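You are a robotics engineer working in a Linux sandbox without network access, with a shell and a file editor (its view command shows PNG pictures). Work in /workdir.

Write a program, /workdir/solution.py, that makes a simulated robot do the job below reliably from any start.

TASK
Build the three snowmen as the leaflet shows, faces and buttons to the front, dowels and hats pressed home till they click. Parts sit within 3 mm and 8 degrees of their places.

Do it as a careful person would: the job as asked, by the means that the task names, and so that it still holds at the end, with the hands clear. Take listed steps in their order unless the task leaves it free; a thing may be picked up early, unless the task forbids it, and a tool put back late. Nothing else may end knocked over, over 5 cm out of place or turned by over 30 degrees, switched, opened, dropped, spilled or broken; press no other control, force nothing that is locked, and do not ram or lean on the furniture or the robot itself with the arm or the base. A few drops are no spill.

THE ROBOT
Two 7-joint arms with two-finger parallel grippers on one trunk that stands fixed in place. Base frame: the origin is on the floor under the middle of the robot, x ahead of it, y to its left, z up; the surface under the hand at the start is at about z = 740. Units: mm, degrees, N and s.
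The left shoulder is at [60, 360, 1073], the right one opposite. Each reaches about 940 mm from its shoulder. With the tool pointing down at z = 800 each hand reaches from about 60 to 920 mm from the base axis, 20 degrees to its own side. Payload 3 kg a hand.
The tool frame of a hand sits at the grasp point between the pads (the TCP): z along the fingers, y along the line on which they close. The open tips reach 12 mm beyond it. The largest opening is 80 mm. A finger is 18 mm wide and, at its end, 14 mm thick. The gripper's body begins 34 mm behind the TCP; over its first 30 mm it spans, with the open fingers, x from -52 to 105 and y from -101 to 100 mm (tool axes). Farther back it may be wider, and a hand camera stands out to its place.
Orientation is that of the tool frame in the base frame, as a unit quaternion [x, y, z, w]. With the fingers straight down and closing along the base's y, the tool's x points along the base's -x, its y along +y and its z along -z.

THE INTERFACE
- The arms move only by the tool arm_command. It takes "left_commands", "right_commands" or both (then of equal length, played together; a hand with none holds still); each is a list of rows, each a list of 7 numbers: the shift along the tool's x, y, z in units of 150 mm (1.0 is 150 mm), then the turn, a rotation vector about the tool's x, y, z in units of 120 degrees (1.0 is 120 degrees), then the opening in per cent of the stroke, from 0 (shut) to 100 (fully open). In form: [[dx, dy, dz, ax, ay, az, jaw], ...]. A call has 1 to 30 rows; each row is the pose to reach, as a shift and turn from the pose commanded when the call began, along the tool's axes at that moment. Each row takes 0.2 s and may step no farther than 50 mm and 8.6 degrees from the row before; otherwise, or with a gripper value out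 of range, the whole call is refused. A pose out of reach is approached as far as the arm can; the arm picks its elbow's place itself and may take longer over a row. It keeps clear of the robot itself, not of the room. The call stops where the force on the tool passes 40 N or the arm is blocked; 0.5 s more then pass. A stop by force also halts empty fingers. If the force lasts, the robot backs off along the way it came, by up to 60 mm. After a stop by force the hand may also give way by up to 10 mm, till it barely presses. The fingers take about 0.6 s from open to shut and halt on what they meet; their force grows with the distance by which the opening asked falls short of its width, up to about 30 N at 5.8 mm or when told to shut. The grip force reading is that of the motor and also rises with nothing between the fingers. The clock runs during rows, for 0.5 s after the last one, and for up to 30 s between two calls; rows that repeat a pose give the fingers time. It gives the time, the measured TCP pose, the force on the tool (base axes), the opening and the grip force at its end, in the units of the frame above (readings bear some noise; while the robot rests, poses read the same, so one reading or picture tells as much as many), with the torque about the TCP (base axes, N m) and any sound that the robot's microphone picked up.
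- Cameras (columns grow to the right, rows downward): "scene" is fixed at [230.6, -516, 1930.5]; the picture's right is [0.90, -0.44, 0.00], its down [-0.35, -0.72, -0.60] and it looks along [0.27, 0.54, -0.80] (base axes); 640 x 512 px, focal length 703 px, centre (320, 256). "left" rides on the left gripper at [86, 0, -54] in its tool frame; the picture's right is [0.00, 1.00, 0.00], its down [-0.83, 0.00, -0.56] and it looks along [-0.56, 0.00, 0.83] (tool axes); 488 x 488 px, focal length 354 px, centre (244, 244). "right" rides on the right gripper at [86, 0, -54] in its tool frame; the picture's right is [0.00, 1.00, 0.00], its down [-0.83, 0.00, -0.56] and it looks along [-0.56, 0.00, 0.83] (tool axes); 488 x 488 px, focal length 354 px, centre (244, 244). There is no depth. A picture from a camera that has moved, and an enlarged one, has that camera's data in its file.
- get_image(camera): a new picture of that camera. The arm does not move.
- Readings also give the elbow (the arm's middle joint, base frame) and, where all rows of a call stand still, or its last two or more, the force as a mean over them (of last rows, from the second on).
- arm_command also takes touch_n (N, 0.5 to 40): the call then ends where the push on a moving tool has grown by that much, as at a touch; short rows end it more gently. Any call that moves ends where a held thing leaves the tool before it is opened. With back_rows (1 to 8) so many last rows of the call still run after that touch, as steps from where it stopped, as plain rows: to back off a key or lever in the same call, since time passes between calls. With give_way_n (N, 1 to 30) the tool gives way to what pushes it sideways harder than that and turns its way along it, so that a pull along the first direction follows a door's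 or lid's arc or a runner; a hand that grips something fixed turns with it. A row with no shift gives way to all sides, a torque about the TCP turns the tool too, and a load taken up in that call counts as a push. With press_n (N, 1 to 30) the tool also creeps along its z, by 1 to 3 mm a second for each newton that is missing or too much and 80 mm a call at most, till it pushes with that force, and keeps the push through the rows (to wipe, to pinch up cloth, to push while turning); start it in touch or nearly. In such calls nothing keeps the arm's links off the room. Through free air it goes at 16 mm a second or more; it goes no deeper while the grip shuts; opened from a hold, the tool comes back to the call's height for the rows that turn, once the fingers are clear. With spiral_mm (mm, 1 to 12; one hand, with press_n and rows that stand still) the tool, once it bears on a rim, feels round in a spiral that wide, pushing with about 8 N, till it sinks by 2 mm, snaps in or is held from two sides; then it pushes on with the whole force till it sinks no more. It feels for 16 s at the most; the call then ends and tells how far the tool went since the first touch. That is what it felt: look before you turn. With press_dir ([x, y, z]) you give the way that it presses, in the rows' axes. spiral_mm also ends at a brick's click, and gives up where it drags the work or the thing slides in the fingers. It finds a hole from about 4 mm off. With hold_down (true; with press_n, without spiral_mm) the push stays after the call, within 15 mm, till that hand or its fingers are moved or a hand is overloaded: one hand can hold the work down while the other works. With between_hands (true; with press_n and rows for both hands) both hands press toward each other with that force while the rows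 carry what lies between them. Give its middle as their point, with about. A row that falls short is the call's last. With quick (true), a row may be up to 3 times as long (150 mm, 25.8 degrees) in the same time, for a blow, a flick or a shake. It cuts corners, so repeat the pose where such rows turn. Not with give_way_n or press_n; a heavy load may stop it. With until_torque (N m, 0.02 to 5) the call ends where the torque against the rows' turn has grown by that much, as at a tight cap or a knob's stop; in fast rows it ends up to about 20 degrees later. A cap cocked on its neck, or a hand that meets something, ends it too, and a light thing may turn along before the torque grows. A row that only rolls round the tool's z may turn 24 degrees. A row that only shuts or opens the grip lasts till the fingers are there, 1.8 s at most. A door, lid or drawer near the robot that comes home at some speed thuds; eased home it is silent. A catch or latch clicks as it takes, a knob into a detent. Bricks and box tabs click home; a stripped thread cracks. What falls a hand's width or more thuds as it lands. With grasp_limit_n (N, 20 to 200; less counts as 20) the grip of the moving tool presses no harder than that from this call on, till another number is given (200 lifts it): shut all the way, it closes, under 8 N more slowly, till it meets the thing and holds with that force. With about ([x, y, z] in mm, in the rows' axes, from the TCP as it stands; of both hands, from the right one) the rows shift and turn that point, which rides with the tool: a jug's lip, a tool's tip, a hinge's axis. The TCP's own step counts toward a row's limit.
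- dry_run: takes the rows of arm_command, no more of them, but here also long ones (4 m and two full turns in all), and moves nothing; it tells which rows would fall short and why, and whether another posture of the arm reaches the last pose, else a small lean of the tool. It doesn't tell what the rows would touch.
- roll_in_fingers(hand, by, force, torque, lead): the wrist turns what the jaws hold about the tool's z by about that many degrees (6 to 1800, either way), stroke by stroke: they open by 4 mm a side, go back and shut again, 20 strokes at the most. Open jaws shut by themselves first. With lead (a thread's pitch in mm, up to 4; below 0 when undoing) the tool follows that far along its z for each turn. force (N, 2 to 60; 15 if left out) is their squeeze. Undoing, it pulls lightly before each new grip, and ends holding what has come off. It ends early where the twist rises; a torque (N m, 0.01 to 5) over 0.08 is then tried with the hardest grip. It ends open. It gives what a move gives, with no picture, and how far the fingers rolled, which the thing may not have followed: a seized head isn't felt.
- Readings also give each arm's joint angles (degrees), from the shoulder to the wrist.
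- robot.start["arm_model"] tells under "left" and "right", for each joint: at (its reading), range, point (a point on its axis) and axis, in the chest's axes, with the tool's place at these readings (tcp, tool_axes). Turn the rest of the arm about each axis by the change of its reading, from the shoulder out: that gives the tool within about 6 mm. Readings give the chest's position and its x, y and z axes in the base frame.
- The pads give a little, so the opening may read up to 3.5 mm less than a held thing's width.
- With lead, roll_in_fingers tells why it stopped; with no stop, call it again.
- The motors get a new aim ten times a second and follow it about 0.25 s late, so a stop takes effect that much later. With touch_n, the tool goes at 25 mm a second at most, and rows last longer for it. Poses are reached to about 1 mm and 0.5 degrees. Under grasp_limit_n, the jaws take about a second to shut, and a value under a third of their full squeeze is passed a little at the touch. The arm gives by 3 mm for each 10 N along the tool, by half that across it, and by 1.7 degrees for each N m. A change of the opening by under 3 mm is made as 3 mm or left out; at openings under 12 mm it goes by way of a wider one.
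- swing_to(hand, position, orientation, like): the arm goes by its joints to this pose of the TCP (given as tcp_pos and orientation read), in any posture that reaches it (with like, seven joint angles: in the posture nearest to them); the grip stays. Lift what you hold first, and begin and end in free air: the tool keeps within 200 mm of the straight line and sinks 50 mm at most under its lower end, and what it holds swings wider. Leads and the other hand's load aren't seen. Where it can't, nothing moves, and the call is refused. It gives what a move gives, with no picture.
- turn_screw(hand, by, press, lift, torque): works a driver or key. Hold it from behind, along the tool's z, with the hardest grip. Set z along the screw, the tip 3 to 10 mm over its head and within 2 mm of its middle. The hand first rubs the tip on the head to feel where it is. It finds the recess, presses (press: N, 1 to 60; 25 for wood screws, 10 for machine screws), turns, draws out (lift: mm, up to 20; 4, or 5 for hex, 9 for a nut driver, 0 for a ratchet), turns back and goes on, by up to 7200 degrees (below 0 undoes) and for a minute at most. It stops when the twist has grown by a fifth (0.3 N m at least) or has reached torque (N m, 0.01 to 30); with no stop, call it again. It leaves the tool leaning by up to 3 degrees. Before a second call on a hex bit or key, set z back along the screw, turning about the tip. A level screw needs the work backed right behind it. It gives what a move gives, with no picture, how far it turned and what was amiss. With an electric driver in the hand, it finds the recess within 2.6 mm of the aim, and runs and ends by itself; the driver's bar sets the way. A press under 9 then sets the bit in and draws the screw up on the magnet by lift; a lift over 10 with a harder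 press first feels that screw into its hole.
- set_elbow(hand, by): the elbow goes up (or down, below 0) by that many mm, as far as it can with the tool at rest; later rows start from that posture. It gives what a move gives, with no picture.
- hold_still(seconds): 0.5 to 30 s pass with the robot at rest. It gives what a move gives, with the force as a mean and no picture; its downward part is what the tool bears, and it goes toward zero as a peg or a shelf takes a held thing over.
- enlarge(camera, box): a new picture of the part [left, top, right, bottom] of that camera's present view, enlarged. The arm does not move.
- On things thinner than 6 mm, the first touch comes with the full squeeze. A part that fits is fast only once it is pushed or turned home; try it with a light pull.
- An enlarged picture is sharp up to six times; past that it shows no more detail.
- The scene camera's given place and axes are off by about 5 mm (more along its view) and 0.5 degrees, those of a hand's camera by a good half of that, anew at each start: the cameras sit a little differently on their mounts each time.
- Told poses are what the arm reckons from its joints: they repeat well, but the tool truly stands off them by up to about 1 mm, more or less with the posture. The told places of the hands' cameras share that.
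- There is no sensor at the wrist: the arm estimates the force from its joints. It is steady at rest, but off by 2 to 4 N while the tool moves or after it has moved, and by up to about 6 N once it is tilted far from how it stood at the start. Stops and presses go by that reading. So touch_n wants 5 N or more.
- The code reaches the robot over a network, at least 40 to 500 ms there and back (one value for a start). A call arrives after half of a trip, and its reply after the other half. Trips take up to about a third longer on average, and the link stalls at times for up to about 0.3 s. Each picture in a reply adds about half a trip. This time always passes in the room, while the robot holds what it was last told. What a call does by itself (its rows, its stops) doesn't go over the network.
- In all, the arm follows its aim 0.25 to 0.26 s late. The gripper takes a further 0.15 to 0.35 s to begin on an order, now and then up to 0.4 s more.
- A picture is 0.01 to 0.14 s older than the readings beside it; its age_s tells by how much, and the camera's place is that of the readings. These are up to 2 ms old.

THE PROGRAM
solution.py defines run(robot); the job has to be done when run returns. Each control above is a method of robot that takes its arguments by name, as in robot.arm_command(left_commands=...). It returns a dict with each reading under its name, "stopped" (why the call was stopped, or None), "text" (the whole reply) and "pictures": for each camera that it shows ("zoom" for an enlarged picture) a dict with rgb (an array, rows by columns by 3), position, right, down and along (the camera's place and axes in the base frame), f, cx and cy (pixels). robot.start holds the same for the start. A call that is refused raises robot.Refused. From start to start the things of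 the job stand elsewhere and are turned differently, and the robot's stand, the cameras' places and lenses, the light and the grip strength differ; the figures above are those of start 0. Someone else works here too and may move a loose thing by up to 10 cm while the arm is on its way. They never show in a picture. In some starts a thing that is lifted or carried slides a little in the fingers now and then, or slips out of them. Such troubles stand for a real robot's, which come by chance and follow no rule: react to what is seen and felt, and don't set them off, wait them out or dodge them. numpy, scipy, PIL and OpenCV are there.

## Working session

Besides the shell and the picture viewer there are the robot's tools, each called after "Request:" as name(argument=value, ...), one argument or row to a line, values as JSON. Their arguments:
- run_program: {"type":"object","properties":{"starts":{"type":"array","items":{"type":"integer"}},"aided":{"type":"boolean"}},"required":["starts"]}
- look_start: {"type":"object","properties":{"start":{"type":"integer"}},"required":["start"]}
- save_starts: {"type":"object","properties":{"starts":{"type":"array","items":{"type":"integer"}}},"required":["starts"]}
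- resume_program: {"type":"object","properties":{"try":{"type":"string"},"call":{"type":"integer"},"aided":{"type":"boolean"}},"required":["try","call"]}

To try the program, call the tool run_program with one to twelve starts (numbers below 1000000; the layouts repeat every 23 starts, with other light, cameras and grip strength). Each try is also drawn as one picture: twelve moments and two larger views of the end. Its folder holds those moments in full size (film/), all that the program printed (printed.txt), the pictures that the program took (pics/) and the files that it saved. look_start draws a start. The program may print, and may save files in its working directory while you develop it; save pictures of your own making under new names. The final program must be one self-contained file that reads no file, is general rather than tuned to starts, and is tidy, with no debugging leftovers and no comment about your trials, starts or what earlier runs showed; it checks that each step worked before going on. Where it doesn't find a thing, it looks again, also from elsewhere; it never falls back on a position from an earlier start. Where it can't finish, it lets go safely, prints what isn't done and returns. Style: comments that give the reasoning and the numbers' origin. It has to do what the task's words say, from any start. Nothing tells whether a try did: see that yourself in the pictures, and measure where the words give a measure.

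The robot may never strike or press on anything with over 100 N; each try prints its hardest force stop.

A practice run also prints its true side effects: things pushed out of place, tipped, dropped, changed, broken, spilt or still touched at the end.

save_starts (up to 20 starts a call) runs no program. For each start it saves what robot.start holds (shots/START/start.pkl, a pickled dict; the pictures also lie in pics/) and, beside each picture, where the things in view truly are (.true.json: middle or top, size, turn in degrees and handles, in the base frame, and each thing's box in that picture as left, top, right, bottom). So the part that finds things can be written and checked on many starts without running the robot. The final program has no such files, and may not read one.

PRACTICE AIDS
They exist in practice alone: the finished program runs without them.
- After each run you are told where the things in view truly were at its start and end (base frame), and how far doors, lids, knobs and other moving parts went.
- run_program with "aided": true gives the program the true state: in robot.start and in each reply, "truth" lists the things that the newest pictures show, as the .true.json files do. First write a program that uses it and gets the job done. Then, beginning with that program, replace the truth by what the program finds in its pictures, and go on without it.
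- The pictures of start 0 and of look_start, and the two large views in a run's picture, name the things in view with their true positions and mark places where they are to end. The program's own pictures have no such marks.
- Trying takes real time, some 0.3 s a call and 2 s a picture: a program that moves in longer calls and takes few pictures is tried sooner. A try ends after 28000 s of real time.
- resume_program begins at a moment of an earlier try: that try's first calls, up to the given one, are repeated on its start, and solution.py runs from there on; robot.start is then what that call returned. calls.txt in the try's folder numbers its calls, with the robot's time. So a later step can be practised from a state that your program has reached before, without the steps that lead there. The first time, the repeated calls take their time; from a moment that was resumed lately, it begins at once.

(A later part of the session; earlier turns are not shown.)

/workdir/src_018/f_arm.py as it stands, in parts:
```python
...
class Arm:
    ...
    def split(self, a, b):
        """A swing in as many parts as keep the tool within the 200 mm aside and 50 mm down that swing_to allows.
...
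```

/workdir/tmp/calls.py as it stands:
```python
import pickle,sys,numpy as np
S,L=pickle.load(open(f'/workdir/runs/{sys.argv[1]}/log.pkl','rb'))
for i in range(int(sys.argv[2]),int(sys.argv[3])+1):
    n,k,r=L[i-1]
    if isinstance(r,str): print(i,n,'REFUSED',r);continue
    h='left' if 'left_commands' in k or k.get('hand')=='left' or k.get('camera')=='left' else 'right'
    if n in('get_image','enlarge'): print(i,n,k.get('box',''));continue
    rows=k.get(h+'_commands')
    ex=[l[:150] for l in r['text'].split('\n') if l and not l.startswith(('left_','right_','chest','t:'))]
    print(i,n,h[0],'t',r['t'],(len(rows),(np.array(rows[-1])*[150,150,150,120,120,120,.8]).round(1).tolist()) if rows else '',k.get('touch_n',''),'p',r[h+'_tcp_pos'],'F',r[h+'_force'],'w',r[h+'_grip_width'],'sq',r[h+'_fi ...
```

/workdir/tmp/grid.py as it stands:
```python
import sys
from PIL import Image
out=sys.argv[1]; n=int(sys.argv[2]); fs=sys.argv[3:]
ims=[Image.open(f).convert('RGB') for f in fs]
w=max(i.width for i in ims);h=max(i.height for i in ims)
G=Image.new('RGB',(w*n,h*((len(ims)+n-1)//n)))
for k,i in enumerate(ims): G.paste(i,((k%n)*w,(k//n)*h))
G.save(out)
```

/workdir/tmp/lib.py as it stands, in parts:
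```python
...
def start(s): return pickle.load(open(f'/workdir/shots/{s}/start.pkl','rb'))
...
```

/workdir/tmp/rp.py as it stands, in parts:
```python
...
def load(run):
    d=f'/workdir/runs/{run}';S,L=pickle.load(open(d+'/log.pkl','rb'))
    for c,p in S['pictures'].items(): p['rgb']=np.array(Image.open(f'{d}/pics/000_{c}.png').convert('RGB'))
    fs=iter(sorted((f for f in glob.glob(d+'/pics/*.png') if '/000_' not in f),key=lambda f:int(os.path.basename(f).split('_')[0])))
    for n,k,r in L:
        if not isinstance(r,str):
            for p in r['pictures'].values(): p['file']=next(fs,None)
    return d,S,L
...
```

```bash
cd /workdir; cat runs/018_start79/dev.txt; cat runs/018_start79/calls.txt | cut -c1-250; python3 tmp/calls.py 018_start79 0 7; python3 - <<'E'
import pickle
S,L=pickle.load(open('/workdir/runs/018_start79/log.pkl','rb'))
for k,v in S.items():
    if k not in('pictures','arm_model','truth','text'): print(k,v)
for n,k,r in L: print(n,k if n!='arm_command' else '',r if isinstance(r,str) else r['text'][:900])
E
```

```text
   call 1 swing_to stopped: stopped (right hand): the arm was blocked; the commanded pos []
   call 2 swing_to stopped: stopped (right hand): the arm was blocked; the commanded pos []
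   call 3 swing_to stopped: stopped (right hand): the arm was blocked; the commanded pos []
   call 4 swing_to stopped: stopped (right hand): the arm was blocked; the commanded pos []
   call 5 swing_to stopped: stopped (right hand): the arm was blocked (forearm on someth []
   call 6 swing_to stopped: stopped (right hand): the arm was blocked; the commanded pos []
[0-6] t7 calibrate TROUBLE the left camera does not see the rings well enough
1 1.3 s swing_to
2 2.9 s swing_to
3 4.0 s swing_to
4 5.0 s swing_to
5 6.0 s swing_to
6 7.1 s swing_to
0 swing_to r t 7.1   p [529.0, -702.0, 1233.4] F [-1.0, -2.7, -0.6] w 80.0 sq 0.1 ['the right forearm leant on something, up to 26 N', 'hardest press of base, trunk or arm so far: 48 N', 'stops so far: 6', 'stopped (right hand): the arm was blocked; the commanded pose is now the measured one']
1 swing_to r t 1.3   p [526.4, -799.1, 1165.2] F [-1.3, 1.8, -0.1] w 80.0 sq 0.2 ['the right forearm leant on something, up to 60 N', 'stops so far: 1', 'stopped (right hand): the arm was blocked; the commanded pose is now the measured one']
2 swing_to r t 2.9   p [535.3, -704.4, 1227.9] F [1.1, 6.9, 1.3] w 80.0 sq 0.2 ['the right forearm leant on something, up to 80 N', 'hardest press of base, trunk or arm so far: 48 N', 'stops so far: 2', 'stopped (right hand): the arm was blocked; the commanded pose is now the measured one']
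3 swing_to r t 4.0   p [532.8, -703.7, 1230.2] F [-1.0, -0.2, -1.7] w 80.0 sq 0.0 ['the right forearm leant on something, up to 32 N', 'hardest press of base, trunk or arm so far: 48 N', 'stops so far: 3', 'stopped (right hand): the arm was blocked; the commanded pose is now the measured one']
4 swing_to r t 5.0   p [531.5, -702.9, 1231.9] F [-1.0, -0.4, -1.5] w 80.0 sq 0.2 ['the right forearm leant on something, up to 15 N', 'hardest press of base, trunk or arm so far: 48 N', 'stops so far: 4', 'stopped (right hand): the arm was blocked; the commanded pose is now the measured one']
5 swing_to r t 6.0   p [530.0, -702.5, 1234.1] F [-2.3, -0.6, -1.4] w 80.0 sq 0.1 ['the right forearm leant on something, up to 44 N', 'hardest press of base, trunk or arm so far: 48 N', 'stops so far: 5', 'stopped (right hand): the arm was blocked (forearm on something outside); the commanded pose is now the measured one']
6 swing_to r t 7.1   p [529.0, -702.0, 1233.4] F [-1.0, -2.7, -0.6] w 80.0 sq 0.1 ['the right forearm leant on something, up to 26 N', 'hardest press of base, trunk or arm so far: 48 N', 'stops so far: 6', 'stopped (right hand): the arm was blocked; the commanded pose is now the measured one']
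stopped None
t 0.0
left_tcp_pos [484.6, 307.5, 1083.3]
left_orientation [0.0, 1.0, 0.0, 0.0]
left_force [0.0, 0.0, 0.0]
left_moment [0.0, 0.0, 0.0]
left_grip_width 80.0
left_finger_force 0.0
left_joint angles [3.0, -21.4, 3.8, 139.2, 1.6, 62.1, 5.7]
left_elbow [21.0, 356.8, 1397.0]
right_tcp_pos [511.7, -832.1, 1151.5]
right_orientation [-0.001, 1.0, 0.001, 0.002]
right_force [0.0, 0.0, 0.0]
right_moment [0.0, 0.0, 0.0]
right_grip_width 80.0
right_finger_force 0.0
right_joint angles [79.5, -42.6, -99.5, 81.3, -41.8, 89.9, -23.4]
right_elbow [99.0, -594.9, 1296.0]
chest position [-0.1, -0.1, 1073.1]
chest axes [[1.0, 0.0, 0.0], [0.0, 1.0, 0.0], [0.0, 0.0, 1.0]]
swing_to {'hand': 'right', 'position': [569.8844293999409, -538.2677014768082, 1186.5636541469896], 'like': [63.09892760958728, -33.714953628961254, -68.05127664421659, 111.96027896468061, -29.39883723652118, 74.40240548556213, -0.8552073130564501], 'orientation': [-0.030986694801885147, 0.9964569392292765, 0.01712655221451616, 0.07628941090557914]} t: 1.3
left_tcp_pos: [484.3, 308.0, 1083.3]
left_orientation: [0.0, 1.0, 0.0, 0.0]
left_force: [-0.7, -0.1, 0.9]
left_moment: [-0.01, -0.11, 0.08]
left_grip_width: 80.0
left_finger_force: 0.1
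left_joint angles: [2.9, -21.4, 3.7, 139.3, 1.6, 62.1, 5.7]
left_elbow: [21.0, 356.8, 1397.0]
right_tcp_pos: [526.4, -799.1, 1165.2]
right_orientation: [-0.004, 1.0, 0.001, 0.021]
right_force: [-1.3, 1.8, -0.1]
right_moment: [-0.29, -0.05, -0.1]
right_grip_width: 80.0
right_finger_force: 0.2
right_joint angles: [77.3, -40.9, -95.7, 85.2, -39.7, 87.7, -20.7]
right_elbow: [92.8, -586.0, 1307.1]
the right forearm leant on something, up to 60 N
chest position: [-0.1, -0.2, 1073.1]
chest axes: [[1.0, 0.0, 0.0], [0.0, 1.0, 0.0001], [0.0, -0.0001, 1.0]]
stops so far: 1
stopped (right hand): the arm was blocked; the commanded pose is now the measured one
swing_to {'hand': 'right', 'position': [547.6994309593541, -505.8944447068461, 1251.325960827387], 'like': [44.27693169775928, -30.421341705254463, -49.3430374751616, 114.16842815239593, -20.455980862230852, 72.244666233999, -5.793439879472625], 'orientation': [-0.05021300458493511, 0.9902561265743264, 0.012494030289344961, 0.12928788481406123]} t: 2.9
left_tcp_pos: [485.5, 306.9, 1083.3]
left_orientation: [0.0, 1.0, 0.001, 0.0]
left_force: [-0.8, -0.1, 1.0]
left_moment: [-0.09, -0.05, 0.01]
left_grip_width: 80.0
left_finger_force: 0.1
left_joint angles: [2.9, -21.3, 3.8, 139.2, 1.6, 62.1, 5.7]
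left_elbow: [21.9, 357.0, 1396.9]
right_tcp_pos: [535.3, -704.4, 1227.9]
right_orientation: [-0.007, 0.995, 0.014, 0.102]
right_force: [1.1, 6.9, 1.3]
right_moment: [-0.64, 0.04, -0.22]
right_grip_width: 80.0
right_finger_force: 0.2
right_joint angles: [62.1, -37.2, -77.1, 97.3, -31.8, 80.9, -14.3]
right_elbow: [49.1, -553.1, 1336.0]
the right forearm leant on something, up to 80 N
chest position: [0.5, -1.2, 1072.9]
chest axes: [[1.0, 0.0001, -0.0005], [-0.0001, 1.0, 0.0013], [0.0005, -0.0013, 1.0]]
hardest press of base, trunk or arm so far: 48 N
stops so far: 2
stopped (right hand): the arm was blocked; the commanded pose is now the me
swing_to {'hand': 'right', 'position': [533.147682985247, -450.6273106107474, 1252.2998115257515], 'like': [29.255756045464828, -28.75329993875731, -32.922182979316744, 120.20071615825091, -13.579458104407554, 68.9167563195477, -4.924807108369604], 'orientation': [-0.048880822852117756, 0.9891984053793036, 0.009332119435574453, 0.1378770883765067]} t: 4.0
left_tcp_pos: [484.9, 308.4, 1083.3]
left_orientation: [0.0, 1.0, 0.0, 0.0]
left_force: [-2.1, 0.5, 0.0]
left_moment: [-0.13, -0.11, -0.08]
left_grip_width: 80.0
left_finger_force: 0.0
left_joint angles: [2.9, -21.4, 3.7, 139.3, 1.5, 62.1, 5.6]
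left_elbow: [20.8, 356.9, 1397.0]
right_tcp_pos: [532.8, -703.7, 1230.2]
right_orientation: [-0.002, 0.994, 0.017, 0.104]
right_force: [-1.0, -0.2, -1.7]
right_moment: [0.16, -0.12, -0.06]
right_grip_width: 80.0
right_finger_force: 0.0
right_joint angles: [61.5, -37.2, -76.7, 97.4, -31.4, 80.9, -14.0]
right_elbow: [47.2, -553.1, 1336.0]
the right forearm leant on something, up to 32 N
chest position: [0.3, -0.5, 1073.2]
chest axes: [[1.0, 0.0, -0.0001], [0.0, 1.0, 0.0004], [0.0001, -0.0004, 1.0]]
hardest press of base, trunk or arm so far: 48 N
stops so far: 3
stopped (right hand): the arm was blocked; the commanded pose is now the measured
swing_to {'hand': 'right', 'position': [520.6968125332478, -570.6572710244076, 1304.1217511523964], 'like': [39.444724985053526, -33.85287218486008, -49.2290182665435, 108.73391167664934, -19.791076149203256, 75.2831420373454, -11.45756894315155], 'orientation': [-0.038026315217483155, 0.9842655578383359, 0.018898277929352145, 0.17151724722451392]} t: 5.0
left_tcp_pos: [484.9, 308.3, 1083.3]
left_orientation: [0.0, 1.0, 0.0, 0.0]
left_force: [-0.7, 0.4, -0.1]
left_moment: [-0.2, 0.03, -0.11]
left_grip_width: 80.0
left_finger_force: 0.0
left_joint angles: [2.9, -21.3, 3.7, 139.2, 1.5, 62.1, 5.6]
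left_elbow: [20.8, 356.9, 1397.0]
right_tcp_pos: [531.5, -702.9, 1231.9]
right_orientation: [-0.001, 0.994, 0.018, 0.104]
right_force: [-1.0, -0.4, -1.5]
right_moment: [0.07, -0.22, -0.06]
right_grip_width: 80.0
right_finger_force: 0.2
right_joint angles: [61.2, -37.2, -76.4, 97.4, -31.2, 81.0, -13.9]
right_elbow: [45.9, -552.0, 1336.0]
the right forearm leant on something, up to 15 N
chest position: [0.3, -0.4, 1073.2]
chest axes: [[1.0, 0.0, -0.0001], [0.0, 1.0, 0.0004], [0.0001, -0.0004, 1.0]]
hardest press of base, trunk or arm so far: 48 N
stops so far: 4
stopped (right hand): the arm was blocked; the commanded pose is now the measured 
swing_to {'hand': 'right', 'position': [499.1727959220527, -567.4831118955336, 1333.8889565748661], 'like': [34.11669304964373, -35.986119308164746, -44.44876738437799, 108.48783884559353, -16.389390716676925, 76.45378669566492, -13.969889828598593], 'orientation': [-0.047522369349976876, 0.9785333248386007, 0.034061760680205146, 0.1976207303170461]} t: 6.0
left_tcp_pos: [484.7, 308.4, 1083.3]
left_orientation: [0.0, 1.0, 0.0, 0.0]
left_force: [-1.1, 1.1, -0.4]
left_moment: [-0.21, -0.06, -0.13]
left_grip_width: 80.0
left_finger_force: 0.0
left_joint angles: [2.9, -21.3, 3.7, 139.2, 1.5, 62.1, 5.6]
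left_elbow: [20.8, 356.9, 1397.0]
right_tcp_pos: [530.0, -702.5, 1234.1]
right_orientation: [0.0, 0.994, 0.019, 0.104]
right_force: [-2.3, -0.6, -1.4]
right_moment: [0.02, -0.33, -0.02]
right_grip_width: 80.0
right_finger_force: 0.1
right_joint angles: [60.8, -37.2, -76.0, 97.4, -31.0, 81.2, -13.8]
right_elbow: [44.1, -551.9, 1337.0]
the right forearm leant on something, up to 44 N
chest position: [0.1, -0.4, 1073.2]
chest axes: [[1.0, 0.0, 0.0001], [0.0, 1.0, 0.0003], [-0.0001, -0.0003, 1.0]]
hardest press of base, trunk or arm so far: 48 N
stops so far: 5
stopped (right hand): the arm was blocked (forearm on something outside); the comma
swing_to {'hand': 'right', 'position': [549.615620627272, -465.6305273137247, 1201.1368053229119], 'like': [46.86940695481422, -29.473904708921125, -49.85605184277116, 120.17620633971836, -20.58408170104497, 69.36384018537782, 1.2242703391826346], 'orientation': [-0.027064279099902853, 0.9947101262408546, 0.020494667042235393, 0.09694977139495359]} t: 7.1
left_tcp_pos: [484.8, 308.4, 1083.3]
left_orientation: [0.0, 1.0, 0.0, 0.0]
left_force: [-1.8, -0.1, 1.0]
left_moment: [-0.02, -0.16, -0.05]
left_grip_width: 80.0
left_finger_force: 0.0
left_joint angles: [2.9, -21.4, 3.7, 139.3, 1.5, 62.1, 5.6]
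left_elbow: [20.8, 356.9, 1397.0]
right_tcp_pos: [529.0, -702.0, 1233.4]
right_orientation: [0.004, 0.994, 0.02, 0.106]
right_force: [-1.0, -2.7, -0.6]
right_moment: [0.14, -0.12, 0.09]
right_grip_width: 80.0
right_finger_force: 0.1
right_joint angles: [60.3, -37.2, -75.7, 97.8, -30.8, 81.0, -13.5]
right_elbow: [43.1, -551.0, 1337.0]
the right forearm leant on something, up to 26 N
chest position: [0.3, -0.5, 1073.2]
chest axes: [[1.0, 0.0, -0.0001], [0.0, 1.0, 0.0004], [0.0001, -0.0004, 1.0]]
hardest press of base, trunk or arm so far: 48 N
stops so far: 6
stopped (right hand): the arm was blocked; the commanded pose is now the measured oTraceback (most recent call last):
  File "/workdir/tmp/calls.py", line 4, in <module>
    n,k,r=L[i-1]
          ~^^^^^
IndexError: list index out of range
```

View /workdir/runs/018_start79/film.png

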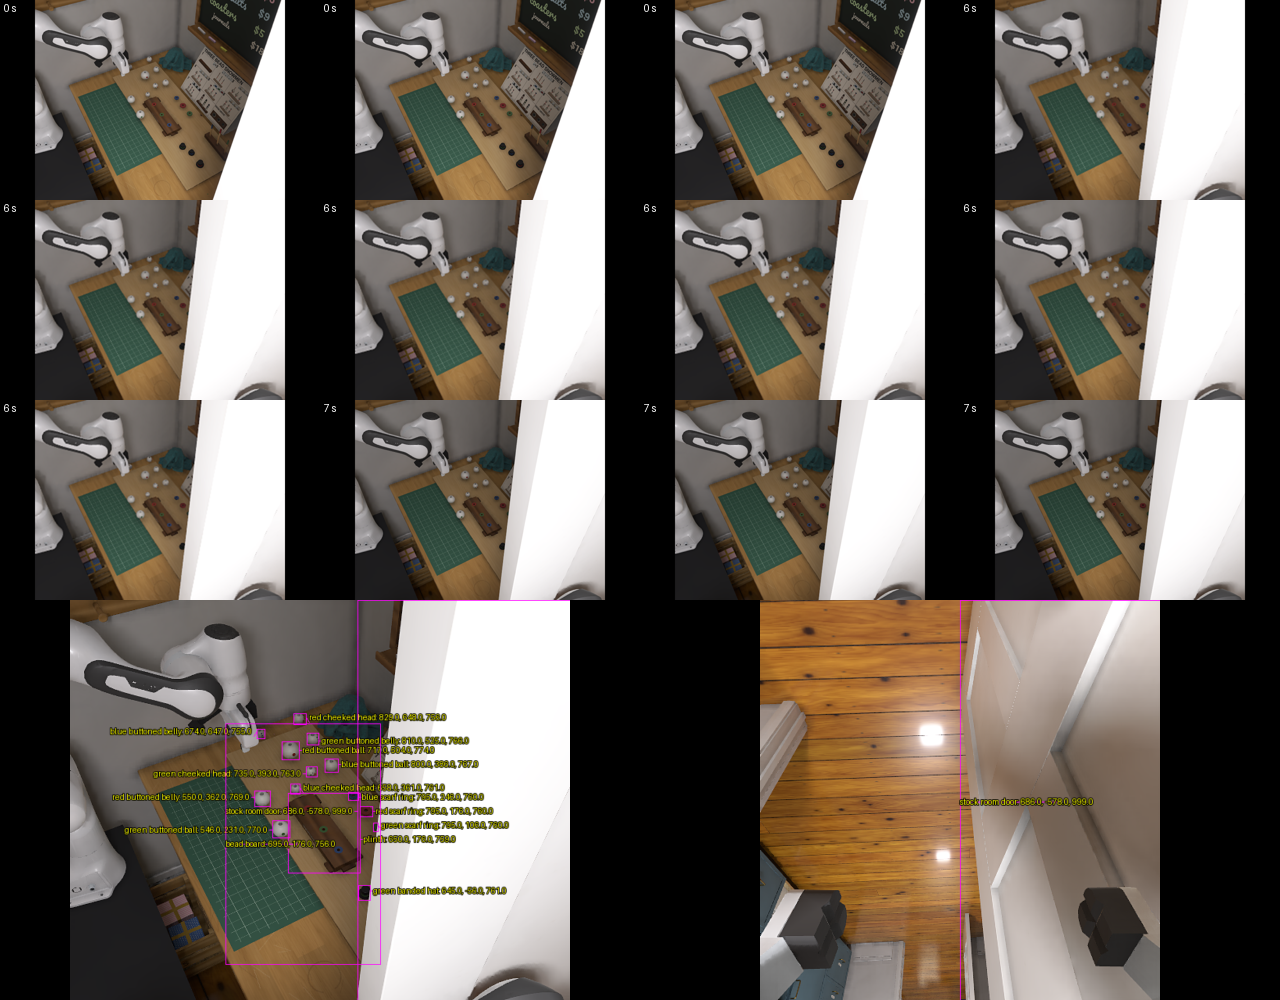

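```bash
cd /workdir; ls shots | tr '\n' ' '; python3 - <<'E'
import pickle,glob,json,numpy as np
rows={}
for f in glob.glob('/workdir/shots/*/start.pkl'):
    s=int(f.split('/')[-2]);rows[s]=pickle.load(open(f,'rb'))
for f in glob.glob('/workdir/runs/*/log.pkl'):
    try:
        s=int(f.split('/')[-2].split('start')[1]);S=pickle.load(open(f,'rb'))[0]
        if S['t']==0: rows.setdefault(s,S)
    except Exception as e: pass
for s in sorted(rows,key=lambda s:(s%23,s)):
    S=rows[s];print(s%23,s,S['left_tcp_pos'],S['right_tcp_pos'],S['right_elbow'])
E
grep -h -i -A12 '"stock room door\|"hall' shots/*/pics/*.true.json | head -60
```

```text
0 1 10 11 12 13 14 15 16 17 18 19 2 20 21 22 3 4 5 6 7 8 9 0 0 [497.0, 454.8, 1016.0] [478.8, -78.5, 1025.0] [108.0, -326.2, 1394.1]
0 46 [436.0, 391.1, 1017.3] [484.6, -0.8, 1001.5] [149.0, -288.2, 1379.1]
0 69 [492.8, 407.9, 1096.3] [610.7, -37.3, 1077.7] [205.0, -282.0, 1355.1]
1 1 [515.2, 372.8, 1024.1] [408.0, -44.0, 1047.1] [68.0, -344.0, 1398.9]
1 24 [460.9, 346.1, 1083.3] [522.6, -56.6, 992.1] [158.1, -298.9, 1378.1]
1 70 [544.2, 428.3, 1014.2] [651.1, -103.6, 1092.7] [215.9, -298.9, 1353.0]
2 2 [437.9, 409.1, 1068.5] [407.4, -46.3, 1059.9] [62.9, -347.9, 1399.1]
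2 48 [520.7, 406.4, 1028.7] [482.9, -44.7, 1031.1] [121.0, -313.0, 1390.1]
2 71 [418.1, 353.4, 1044.1] [624.5, 24.8, 1080.0] [233.0, -250.9, 1327.9]
3 3 [454.4, 253.9, 1006.0] [606.3, -184.0, 996.9] [186.0, -324.0, 1372.0]
3 49 [443.3, 294.4, 1095.1] [514.1, -155.5, 1044.7] [98.9, -338.0, 1396.0]
3 72 [617.7, 324.4, 1059.0] [539.7, -168.7, 1043.8] [117.0, -335.1, 1393.9]
4 4 [450.3, 349.1, 1029.5] [633.8, -135.7, 1030.1] [205.9, -308.1, 1360.0]
4 50 [447.5, 370.6, 1088.9] [406.6, -54.9, 1093.4] [46.1, -353.8, 1399.0]
4 73 [411.4, 350.9, 1054.2] [332.3, -503.9, 1057.5] [-81.9, -281.9, 1357.0]
5 5 [415.1, 375.1, 1057.5] [480.7, -65.5, 997.0] [125.0, -313.9, 1389.9]
5 51 [399.2, 360.2, 1007.5] [597.4, 13.1, 1076.4] [210.0, -263.1, 1345.9]
5 74 [419.9, 362.7, 1064.9] [483.8, -35.5, 1032.9] [125.2, -310.0, 1389.1]
6 6 [391.3, 457.3, 1042.6] [576.1, 3.1, 1094.9] [189.8, -275.0, 1359.9]
6 29 [371.4, 365.3, 1078.6] [408.8, -35.4, 1082.9] [63.9, -346.9, 1398.9]
6 75 [445.6, 443.3, 1087.3] [485.6, -1.1, 1044.3] [137.0, -297.0, 1384.1]
7 7 [518.5, 464.8, 1086.6] [409.7, -29.9, 1089.4] [52.0, -329.9, 1398.0]
7 30 [459.4, 476.9, 1093.1] [629.3, 11.5, 1047.6] [235.9, -254.0, 1326.1]
7 53 [465.1, 520.0, 1022.5] [481.7, -55.8, 1045.1] [105.0, -311.1, 1393.3]
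7 76 [507.8, 440.3, 1035.9] [407.7, -50.2, 1065.2] [59.0, -349.9, 1399.0]
8 8 [491.9, 311.2, 1067.1] [644.7, -131.3, 1047.6] [211.8, -306.9, 1356.9]
8 31 [479.2, 404.9, 1093.2] [604.4, -167.8, 1035.1] [174.9, -323.0, 1376.9]
8 77 [563.1, 364.8, 1068.1] [482.5, -47.9, 1014.8] [126.2, -311.2, 1389.3]
9 9 [420.2, 316.4, 1037.5] [577.8, -121.8, 1001.8] [175.9, -311.0, 1374.0]
9 55 [421.9, 313.2, 1031.1] [644.4, -120.5, 1015.5] [222.0, -300.9, 1351.0]
9 78 [483.7, 394.8, 1042.6] [662.3, -126.6, 1099.2] [219.0, -305.0, 1352.9]
10 10 [529.9, 399.2, 1086.8] [668.9, -151.8, 1089.2] [220.0, -310.1, 1354.2]
10 56 [485.1, 403.5, 1056.3] [481.7, -60.0, 1022.9] [117.9, -317.9, 1391.9]
10 79 [484.6, 307.5, 1083.3] [511.7, -832.1, 1151.5] [99.0, -594.9, 1296.0]
11 11 [495.8, 333.1, 994.0] [607.5, -108.2, 1057.1] [185.0, -306.0, 1369.8]
11 34 [416.2, 374.3, 1025.7] [669.3, -138.4, 1078.7] [224.0, -305.8, 1349.9]
11 80 [466.4, 323.9, 1076.7] [625.2, -115.0, 1096.4] [190.9, -307.9, 1368.1]
12 12 [454.8, 307.2, 1083.4] [608.2, -154.2, 1049.0] [176.9, -320.0, 1375.0]
12 35 [462.2, 301.3, 1062.9] [329.9, -508.3, 1068.0] [-83.1, -279.0, 1354.9]
13 13 [557.6, 353.7, 1098.9] [542.6, -165.6, 1075.5] [111.0, -337.1, 1394.9]
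13 36 [426.3, 290.8, 1003.6] [677.6, -156.4, 1089.8] [226.1, -310.0, 1350.0]
14 14 [447.1, 408.8, 1037.3] [480.3, -69.1, 1011.7] [117.8, -319.1, 1392.0]
14 37 [570.4, 390.0, 1036.5] [524.6, -17.9, 1041.4] [157.0, -292.0, 1376.9]
14 60 [416.0, 374.7, 1082.5] [480.8, -68.4, 1040.2] [107.9, -324.9, 1394.0]
15 15 [523.8, 445.0, 1036.3] [531.2, -101.1, 1084.0] [121.0, -324.7, 1391.9]
15 38 [519.0, 369.8, 1002.9] [485.3, -9.8, 1086.8] [122.9, -308.1, 1389.0]
16 16 [491.2, 457.3, 998.9] [541.8, -33.0, 1056.5] [159.0, -296.0, 1377.0]
16 39 [483.2, 356.3, 999.4] [583.9, -11.5, 1047.4] [198.0, -275.1, 1356.1]
17 17 [440.0, 365.8, 1082.2] [654.2, -181.4, 994.6] [223.9, -317.0, 1352.0]
17 40 [563.8, 343.1, 994.5] [533.1, -158.2, 997.9] [132.9, -328.9, 1389.8]
18 18 [391.7, 360.0, 1031.3] [516.9, -7.4, 1019.5] [161.1, -286.1, 1374.8]
18 64 [441.2, 506.8, 1021.9] [624.5, -9.8, 1089.7] [222.0, -268.1, 1341.0]
19 19 [476.8, 404.9, 1007.1] [479.1, -73.8, 994.6] [121.9, -316.8, 1391.0]
19 65 [492.7, 329.9, 1079.0] [332.8, -501.4, 1072.4] [-87.2, -282.1, 1353.9]
20 20 [504.8, 432.7, 1069.6] [531.9, -91.1, 1020.8] [144.0, -313.0, 1384.8]
20 66 [454.3, 378.5, 1095.2] [524.1, 9.8, 1095.7] [155.0, -287.0, 1376.9]
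21 21 [530.7, 348.6, 1088.7] [479.4, -75.6, 1039.9] [104.1, -327.1, 1394.9]
21 44 [387.0, 355.1, 1084.6] [408.9, -36.2, 1074.7] [65.0, -345.9, 1399.0]
22 22 [417.3, 338.1, 1092.9] [589.6, -20.2, 1048.9] [199.0, -276.7, 1356.8]
```

Request:
save_starts(
  starts=[79,73,1000,1001,1002,1003,1004,1005,1006,1007,1008,1009,1010,1011,1012,1013,1014,1015,1016,1017],
)

```text
shots/79: start.pkl, pics/000_scene.true.json, pics/000_right.true.json, pics/000_left.true.json
shots/73: start.pkl, pics/000_scene.true.json, pics/000_right.true.json, pics/000_left.true.json
shots/1000: start.pkl, pics/000_scene.true.json, pics/000_right.true.json, pics/000_left.true.json
shots/1001: start.pkl, pics/000_scene.true.json, pics/000_right.true.json, pics/000_left.true.json
shots/1002: start.pkl, pics/000_scene.true.json, pics/000_right.true.json, pics/000_left.true.json
shots/1003: start.pkl, pics/000_scene.true.json, pics/000_right.true.json, pics/000_left.true.json
shots/1004: start.pkl, pics/000_scene.true.json, pics/000_right.true.json, pics/000_left.true.json
shots/1005: start.pkl, pics/000_scene.true.json, pics/000_right.true.json, pics/000_left.true.json
shots/1006: start.pkl, pics/000_scene.true.json, pics/000_right.true.json, pics/000_left.true.json
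shots/1007: start.pkl, pics/000_scene.true.json, pics/000_right.true.json, pics/000_left.true.json
shots/1008: start.pkl, pics/000_scene.true.json, pics/000_right.true.json, pics/000_left.true.json
shots/1009: start.pkl, pics/000_scene.true.json, pics/000_right.true.json, pics/000_left.true.json
shots/1010: start.pkl, pics/000_scene.true.json, pics/000_right.true.json, pics/000_left.true.json
shots/1011: start.pkl, pics/000_scene.true.json, pics/000_right.true.json, pics/000_left.true.json
shots/1012: start.pkl, pics/000_scene.true.json, pics/000_right.true.json, pics/000_left.true.json
shots/1013: start.pkl, pics/000_scene.true.json, pics/000_right.true.json, pics/000_left.true.json
shots/1014: start.pkl, pics/000_scene.true.json, pics/000_right.true.json, pics/000_left.true.json
shots/1015: start.pkl, pics/000_scene.true.json, pics/000_right.true.json, pics/000_left.true.json
shots/1016: start.pkl, pics/000_scene.true.json, pics/000_right.true.json, pics/000_left.true.json
shots/1017: start.pkl, pics/000_scene.true.json, pics/000_right.true.json, pics/000_left.true.json
```

Request:
save_starts(
  starts=[1018,1019,1020,1021,1022,1023,1024,1025,1026,1027,1028,1029,1030,1031,1032,1033,1034,1035,1036,1037],
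)

```text
shots/1018: start.pkl, pics/000_scene.true.json, pics/000_right.true.json, pics/000_left.true.json
shots/1019: start.pkl, pics/000_scene.true.json, pics/000_right.true.json, pics/000_left.true.json
shots/1020: start.pkl, pics/000_scene.true.json, pics/000_right.true.json, pics/000_left.true.json
shots/1021: start.pkl, pics/000_scene.true.json, pics/000_right.true.json, pics/000_left.true.json
shots/1022: start.pkl, pics/000_scene.true.json, pics/000_right.true.json, pics/000_left.true.json
shots/1023: start.pkl, pics/000_scene.true.json, pics/000_right.true.json, pics/000_left.true.json
shots/1024: start.pkl, pics/000_scene.true.json, pics/000_right.true.json, pics/000_left.true.json
shots/1025: start.pkl, pics/000_scene.true.json, pics/000_right.true.json, pics/000_left.true.json
shots/1026: start.pkl, pics/000_scene.true.json, pics/000_right.true.json, pics/000_left.true.json
shots/1027: start.pkl, pics/000_scene.true.json, pics/000_right.true.json, pics/000_left.true.json
shots/1028: start.pkl, pics/000_scene.true.json, pics/000_right.true.json, pics/000_left.true.json
shots/1029: start.pkl, pics/000_scene.true.json, pics/000_right.true.json, pics/000_left.true.json
shots/1030: start.pkl, pics/000_scene.true.json, pics/000_right.true.json, pics/000_left.true.json
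shots/1031: start.pkl, pics/000_scene.true.json, pics/000_right.true.json, pics/000_left.true.json
shots/1032: start.pkl, pics/000_scene.true.json, pics/000_right.true.json, pics/000_left.true.json
shots/1033: start.pkl, pics/000_scene.true.json, pics/000_right.true.json, pics/000_left.true.json
shots/1034: start.pkl, pics/000_scene.true.json, pics/000_right.true.json, pics/000_left.true.json
shots/1035: start.pkl, pics/000_scene.true.json, pics/000_right.true.json, pics/000_left.true.json
shots/1036: start.pkl, pics/000_scene.true.json, pics/000_right.true.json, pics/000_left.true.json
shots/1037: start.pkl, pics/000_scene.true.json, pics/000_right.true.json, pics/000_left.true.json
```

Request:
save_starts(
  starts=[1038,1039,1040,1041,1042,1043,1044,1045,1046,1047,1048,1049,1050,1051,1052,1053,1054,1055,1056,1057],
)

```text
shots/1038: start.pkl, pics/000_scene.true.json, pics/000_right.true.json, pics/000_left.true.json
shots/1039: start.pkl, pics/000_scene.true.json, pics/000_right.true.json, pics/000_left.true.json
shots/1040: start.pkl, pics/000_scene.true.json, pics/000_right.true.json, pics/000_left.true.json
shots/1041: start.pkl, pics/000_scene.true.json, pics/000_right.true.json, pics/000_left.true.json
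shots/1042: start.pkl, pics/000_scene.true.json, pics/000_right.true.json, pics/000_left.true.json
shots/1043: start.pkl, pics/000_scene.true.json, pics/000_right.true.json, pics/000_left.true.json
shots/1044: start.pkl, pics/000_scene.true.json, pics/000_right.true.json, pics/000_left.true.json
shots/1045: start.pkl, pics/000_scene.true.json, pics/000_right.true.json, pics/000_left.true.json
shots/1046: start.pkl, pics/000_scene.true.json, pics/000_right.true.json, pics/000_left.true.json
shots/1047: start.pkl, pics/000_scene.true.json, pics/000_right.true.json, pics/000_left.true.json
shots/1048: start.pkl, pics/000_scene.true.json, pics/000_right.true.json, pics/000_left.true.json
shots/1049: start.pkl, pics/000_scene.true.json, pics/000_right.true.json, pics/000_left.true.json
shots/1050: start.pkl, pics/000_scene.true.json, pics/000_right.true.json, pics/000_left.true.json
shots/1051: start.pkl, pics/000_scene.true.json, pics/000_right.true.json, pics/000_left.true.json
shots/1052: start.pkl, pics/000_scene.true.json, pics/000_right.true.json, pics/000_left.true.json
shots/1053: start.pkl, pics/000_scene.true.json, pics/000_right.true.json, pics/000_left.true.json
shots/1054: start.pkl, pics/000_scene.true.json, pics/000_right.true.json, pics/000_left.true.json
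shots/1055: start.pkl, pics/000_scene.true.json, pics/000_right.true.json, pics/000_left.true.json
shots/1056: start.pkl, pics/000_scene.true.json, pics/000_right.true.json, pics/000_left.true.json
shots/1057: start.pkl, pics/000_scene.true.json, pics/000_right.true.json, pics/000_left.true.json
```

Request:
save_starts(
  starts=[1058,1059,1060,1061,1062,1063,1064,1065,1066,1067,1068,1069,1070,1071,1072,1073,1074,1075,1076,1077],
)

```text
shots/1058: start.pkl, pics/000_scene.true.json, pics/000_right.true.json, pics/000_left.true.json
shots/1059: start.pkl, pics/000_scene.true.json, pics/000_right.true.json, pics/000_left.true.json
shots/1060: start.pkl, pics/000_scene.true.json, pics/000_right.true.json, pics/000_left.true.json
shots/1061: start.pkl, pics/000_scene.true.json, pics/000_right.true.json, pics/000_left.true.json
shots/1062: start.pkl, pics/000_scene.true.json, pics/000_right.true.json, pics/000_left.true.json
shots/1063: start.pkl, pics/000_scene.true.json, pics/000_right.true.json, pics/000_left.true.json
shots/1064: start.pkl, pics/000_scene.true.json, pics/000_right.true.json, pics/000_left.true.json
shots/1065: start.pkl, pics/000_scene.true.json, pics/000_right.true.json, pics/000_left.true.json
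shots/1066: start.pkl, pics/000_scene.true.json, pics/000_right.true.json, pics/000_left.true.json
shots/1067: start.pkl, pics/000_scene.true.json, pics/000_right.true.json, pics/000_left.true.json
shots/1068: start.pkl, pics/000_scene.true.json, pics/000_right.true.json, pics/000_left.true.json
shots/1069: start.pkl, pics/000_scene.true.json, pics/000_right.true.json, pics/000_left.true.json
shots/1070: start.pkl, pics/000_scene.true.json, pics/000_right.true.json, pics/000_left.true.json
shots/1071: start.pkl, pics/000_scene.true.json, pics/000_right.true.json, pics/000_left.true.json
shots/1072: start.pkl, pics/000_scene.true.json, pics/000_right.true.json, pics/000_left.true.json
shots/1073: start.pkl, pics/000_scene.true.json, pics/000_right.true.json, pics/000_left.true.json
shots/1074: start.pkl, pics/000_scene.true.json, pics/000_right.true.json, pics/000_left.true.json
shots/1075: start.pkl, pics/000_scene.true.json, pics/000_right.true.json, pics/000_left.true.json
shots/1076: start.pkl, pics/000_scene.true.json, pics/000_right.true.json, pics/000_left.true.json
shots/1077: start.pkl, pics/000_scene.true.json, pics/000_right.true.json, pics/000_left.true.json
```

Request:
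save_starts(
  starts=[1078,1079,1080,1081,1082,1083,1084,1085,1086,1087,1088,1089,1090,1091,1092,1093,1094,1095,1096,1097],
)

```text
shots/1078: start.pkl, pics/000_scene.true.json, pics/000_right.true.json, pics/000_left.true.json
shots/1079: start.pkl, pics/000_scene.true.json, pics/000_right.true.json, pics/000_left.true.json
shots/1080: start.pkl, pics/000_scene.true.json, pics/000_right.true.json, pics/000_left.true.json
shots/1081: start.pkl, pics/000_scene.true.json, pics/000_right.true.json, pics/000_left.true.json
shots/1082: start.pkl, pics/000_scene.true.json, pics/000_right.true.json, pics/000_left.true.json
shots/1083: start.pkl, pics/000_scene.true.json, pics/000_right.true.json, pics/000_left.true.json
shots/1084: start.pkl, pics/000_scene.true.json, pics/000_right.true.json, pics/000_left.true.json
shots/1085: start.pkl, pics/000_scene.true.json, pics/000_right.true.json, pics/000_left.true.json
shots/1086: start.pkl, pics/000_scene.true.json, pics/000_right.true.json, pics/000_left.true.json
shots/1087: start.pkl, pics/000_scene.true.json, pics/000_right.true.json, pics/000_left.true.json
shots/1088: start.pkl, pics/000_scene.true.json, pics/000_right.true.json, pics/000_left.true.json
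shots/1089: start.pkl, pics/000_scene.true.json, pics/000_right.true.json, pics/000_left.true.json
shots/1090: start.pkl, pics/000_scene.true.json, pics/000_right.true.json, pics/000_left.true.json
shots/1091: start.pkl, pics/000_scene.true.json, pics/000_right.true.json, pics/000_left.true.json
shots/1092: start.pkl, pics/000_scene.true.json, pics/000_right.true.json, pics/000_left.true.json
shots/1093: start.pkl, pics/000_scene.true.json, pics/000_right.true.json, pics/000_left.true.json
shots/1094: start.pkl, pics/000_scene.true.json, pics/000_right.true.json, pics/000_left.true.json
shots/1095: start.pkl, pics/000_scene.true.json, pics/000_right.true.json, pics/000_left.true.json
shots/1096: start.pkl, pics/000_scene.true.json, pics/000_right.true.json, pics/000_left.true.json
shots/1097: start.pkl, pics/000_scene.true.json, pics/000_right.true.json, pics/000_left.true.json
```

Request:
save_starts(
  starts=[1098,1099,1100,1101,1102,1103,1104,1105,1106,1107,1108,1109,1110,1111,1112,1113,1114,1115,1116,1117],
)

```text
shots/1098: start.pkl, pics/000_scene.true.json, pics/000_right.true.json, pics/000_left.true.json
shots/1099: start.pkl, pics/000_scene.true.json, pics/000_right.true.json, pics/000_left.true.json
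shots/1100: start.pkl, pics/000_scene.true.json, pics/000_right.true.json, pics/000_left.true.json
shots/1101: start.pkl, pics/000_scene.true.json, pics/000_right.true.json, pics/000_left.true.json
shots/1102: start.pkl, pics/000_scene.true.json, pics/000_right.true.json, pics/000_left.true.json
shots/1103: start.pkl, pics/000_scene.true.json, pics/000_right.true.json, pics/000_left.true.json
shots/1104: start.pkl, pics/000_scene.true.json, pics/000_right.true.json, pics/000_left.true.json
shots/1105: start.pkl, pics/000_scene.true.json, pics/000_right.true.json, pics/000_left.true.json
shots/1106: start.pkl, pics/000_scene.true.json, pics/000_right.true.json, pics/000_left.true.json
shots/1107: start.pkl, pics/000_scene.true.json, pics/000_right.true.json, pics/000_left.true.json
shots/1108: start.pkl, pics/000_scene.true.json, pics/000_right.true.json, pics/000_left.true.json
shots/1109: start.pkl, pics/000_scene.true.json, pics/000_right.true.json, pics/000_left.true.json
shots/1110: start.pkl, pics/000_scene.true.json, pics/000_right.true.json, pics/000_left.true.json
shots/1111: start.pkl, pics/000_scene.true.json, pics/000_right.true.json, pics/000_left.true.json
shots/1112: start.pkl, pics/000_scene.true.json, pics/000_right.true.json, pics/000_left.true.json
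shots/1113: start.pkl, pics/000_scene.true.json, pics/000_right.true.json, pics/000_left.true.json
shots/1114: start.pkl, pics/000_scene.true.json, pics/000_right.true.json, pics/000_left.true.json
shots/1115: start.pkl, pics/000_scene.true.json, pics/000_right.true.json, pics/000_left.true.json
shots/1116: start.pkl, pics/000_scene.true.json, pics/000_right.true.json, pics/000_left.true.json
shots/1117: start.pkl, pics/000_scene.true.json, pics/000_right.true.json, pics/000_left.true.json
```

Request:
save_starts(
  starts=[1118,1119,1120,1121,1122,1123,1124,1125,1126,1127,1128,1129,1130,1131,1132,1133,1134,1135,1136,1137],
)

```text
shots/1118: start.pkl, pics/000_scene.true.json, pics/000_right.true.json, pics/000_left.true.json
shots/1119: start.pkl, pics/000_scene.true.json, pics/000_right.true.json, pics/000_left.true.json
shots/1120: start.pkl, pics/000_scene.true.json, pics/000_right.true.json, pics/000_left.true.json
shots/1121: start.pkl, pics/000_scene.true.json, pics/000_right.true.json, pics/000_left.true.json
shots/1122: start.pkl, pics/000_scene.true.json, pics/000_right.true.json, pics/000_left.true.json
shots/1123: start.pkl, pics/000_scene.true.json, pics/000_right.true.json, pics/000_left.true.json
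shots/1124: start.pkl, pics/000_scene.true.json, pics/000_right.true.json, pics/000_left.true.json
shots/1125: start.pkl, pics/000_scene.true.json, pics/000_right.true.json, pics/000_left.true.json
shots/1126: start.pkl, pics/000_scene.true.json, pics/000_right.true.json, pics/000_left.true.json
shots/1127: start.pkl, pics/000_scene.true.json, pics/000_right.true.json, pics/000_left.true.json
shots/1128: start.pkl, pics/000_scene.true.json, pics/000_right.true.json, pics/000_left.true.json
shots/1129: start.pkl, pics/000_scene.true.json, pics/000_right.true.json, pics/000_left.true.json
shots/1130: start.pkl, pics/000_scene.true.json, pics/000_right.true.json, pics/000_left.true.json
shots/1131: start.pkl, pics/000_scene.true.json, pics/000_right.true.json, pics/000_left.true.json
shots/1132: start.pkl, pics/000_scene.true.json, pics/000_right.true.json, pics/000_left.true.json
shots/1133: start.pkl, pics/000_scene.true.json, pics/000_right.true.json, pics/000_left.true.json
shots/1134: start.pkl, pics/000_scene.true.json, pics/000_right.true.json, pics/000_left.true.json
shots/1135: start.pkl, pics/000_scene.true.json, pics/000_right.true.json, pics/000_left.true.json
shots/1136: start.pkl, pics/000_scene.true.json, pics/000_right.true.json, pics/000_left.true.json
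shots/1137: start.pkl, pics/000_scene.true.json, pics/000_right.true.json, pics/000_left.true.json
```

```bash
cd /workdir; cat > tmp/t47.py <<'E'
import pickle,glob,json,numpy as np
rows={}
for f in glob.glob('/workdir/shots/*/start.pkl'):
    s=int(f.split('/')[-2]);S=pickle.load(open(f,'rb'));S.pop('pictures');rows[s]=S
print(len(rows))
L=np.array([S['left_tcp_pos'] for S in rows.values()]);print(L.min(0),L.max(0))
doors=set()
for s in sorted(rows,key=lambda s:(s%23,s)):
    S=rows[s];T={}
    for c in('scene','left','right'):
        for t in json.load(open(f'/workdir/shots/{s}/pics/000_{c}.true.json'))['things']: T[t['name']]=t
    o=np.array(T['red scarf ring']['centre'])-(145,0,760) if 'red scarf ring' in T else None
    if S['right_tcp_pos'][1]<-250 or S['left_tcp_pos'][1]>540 or S['left_tcp_pos'][1]<200: print(s%23,s,o,S['left_tcp_pos'],S['right_tcp_pos'],S['right_elbow'],S['right_joint angles'])
    for n,t in T.items():
        if 'door' in n and o is not None: doors.add(json.dumps({k:(np.round(np.array(v)-o).tolist() if k=='centre' else v) for k,v in t.items() if k not in('box','handles')}))
for d in sorted(doors)[:12]: print(d)
print(len(doors))
E
python3 tmp/t47.py
```

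```text
163
[351.2 253.9 992.1] [ 601.7  502.4 1100.4]
4 73 [650. 126.   0.] [411.4, 350.9, 1054.2] [332.3, -503.9, 1057.5] [-81.9, -281.9, 1357.0] [-28.4, -44.3, 0.6, 160.0, 0.3, 64.3, -28.1]
9 1021 [650. 126.   0.] [526.0, 321.1, 1091.4] [320.6, -524.2, 1055.5] [-77.0, -273.9, 1356.9] [-32.3, -44.2, 0.0, 160.3, 0.1, 63.9, -32.2]
10 79 [650. 176.   0.] [484.6, 307.5, 1083.3] [511.7, -832.1, 1151.5] [99.0, -594.9, 1296.0] [79.5, -42.6, -99.5, 81.3, -41.8, 89.9, -23.4]
12 1047 [650. 126.   0.] [481.2, 380.2, 1022.0] [329.7, -508.1, 1062.3] [-82.1, -280.0, 1356.0] [-29.2, -44.6, 0.4, 159.5, 0.3, 65.2, -29.1]
13 1002 [650. 126.   0.] [516.5, 367.6, 1032.2] [323.8, -519.4, 1070.6] [-80.8, -274.2, 1355.2] [-31.4, -45.0, 0.2, 158.4, 0.1, 66.5, -31.4]
13 1071 [650. 126.   0.] [454.2, 277.6, 998.2] [323.2, -520.0, 1064.3] [-79.0, -274.9, 1356.0] [-31.4, -44.7, 0.1, 159.2, 0.1, 65.5, -31.3]
13 1094 [650. 126.   0.] [447.4, 340.3, 1056.6] [323.3, -520.1, 1062.0] [-79.1, -275.2, 1356.0] [-31.4, -44.6, 0.1, 159.5, 0.1, 65.1, -31.4]
17 1052 [650. 126.   0.] [439.8, 308.9, 1010.8] [323.5, -518.8, 1066.4] [-79.8, -275.0, 1355.0] [-31.2, -44.8, 0.2, 158.9, 0.1, 65.9, -31.1]
19 1031 [650. 126.   0.] [476.7, 362.8, 1026.6] [333.0, -501.4, 1077.7] [-87.1, -281.1, 1354.0] [-28.1, -45.4, 0.7, 157.6, 0.5, 67.8, -27.7]
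0
```

```bash
cd /workdir; python3 - <<'E'
import json,glob,pickle
for s in (79,73,1021):
  for c in('scene','left','right'):
    for t in json.load(open(f'/workdir/shots/{s}/pics/000_{c}.true.json'))['things']:
        if not any(k in t['name'] for k in('ball','belly','head','scarf','hat','dowel')): print(s,c,t)
seen=set()
for f in glob.glob('/workdir/runs/018*/log.pkl'):
    S,L=pickle.load(open(f,'rb'))
    for n,k,r in L:
        if not isinstance(r,str):
            for t in r.get('truth') or []:
                if not any(k in t['name'] for k in('ball','belly','head','scarf','hat','dowel')) and t['name'] not in seen:
                    seen.add(t['name']);print(f.split('/')[-2],t)
E
python3 tmp/grid.py tmp/g.png 3 shots/79/pics/000_scene.png shots/79/pics/000_right.png shots/73/pics/000_right.png
```

```text
018_start74 {'name': 'plinth', 'centre': [650.0, 176.0, 759.0], 'size': [270.0, 80.0, 20.0], 'yaw': -90.0, 'tilt': 0, 'foot_top_z': [749.0, 769.0]}
018_start74 {'name': 'bead board', 'centre': [695.0, 176.0, 756.0], 'size': [880.0, 320.0, 33.0], 'yaw': -90.0, 'tilt': 0, 'foot_top_z': [740.0, 773.0]}
018_start74 {'name': 'board eraser', 'centre': [1027.0, -210.0, 1085.0], 'size': [118.0, 50.0, 34.0], 'yaw': -90.0, 'tilt': 0, 'foot_top_z': [1068.0, 1102.0]}
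018_start74 {'name': 'guest towel', 'centre': [804.0, -386.0, 756.0], 'corners': [[917.0, -490.0, 754.0], [920.0, -296.0, 747.0], [679.0, -314.0, 741.0], [681.0, -485.0, 741.0]], 'top_z': 795.0, 'own_corners': [[679.0, -314.0, 741.0], [681.0, -485.0, 741.0], [722.0, -500.0, 741.0], [711.0, -296.0, 741.0]], 'lies_open': 0.3}
018_start70 {'name': 'chalk stick', 'centre': [1030.0, 380.0, 1073.0], 'size': [70.0, 11.0, 11.0], 'yaw': -94.0, 'tilt': 0, 'foot_top_z': [1068.0, 1079.0]}
018_start70 {'name': 'teal t-shirt', 'centre': [966.0, 540.0, 772.0], 'corners': [[1065.0, 496.0, 742.0], [895.0, 640.0, 744.0], [865.0, 591.0, 744.0], [1013.0, 423.0, 748.0]], 'top_z': 851.0, 'own_corners': [[887.0, 536.0, 741.0], [959.0, 544.0, 741.0], [1015.0, 442.0, 741.0], [911.0, 617.0, 741.0]], 'lies_open': 0.2, 'neck': [1050.0, 518.0, 745.0]}
```

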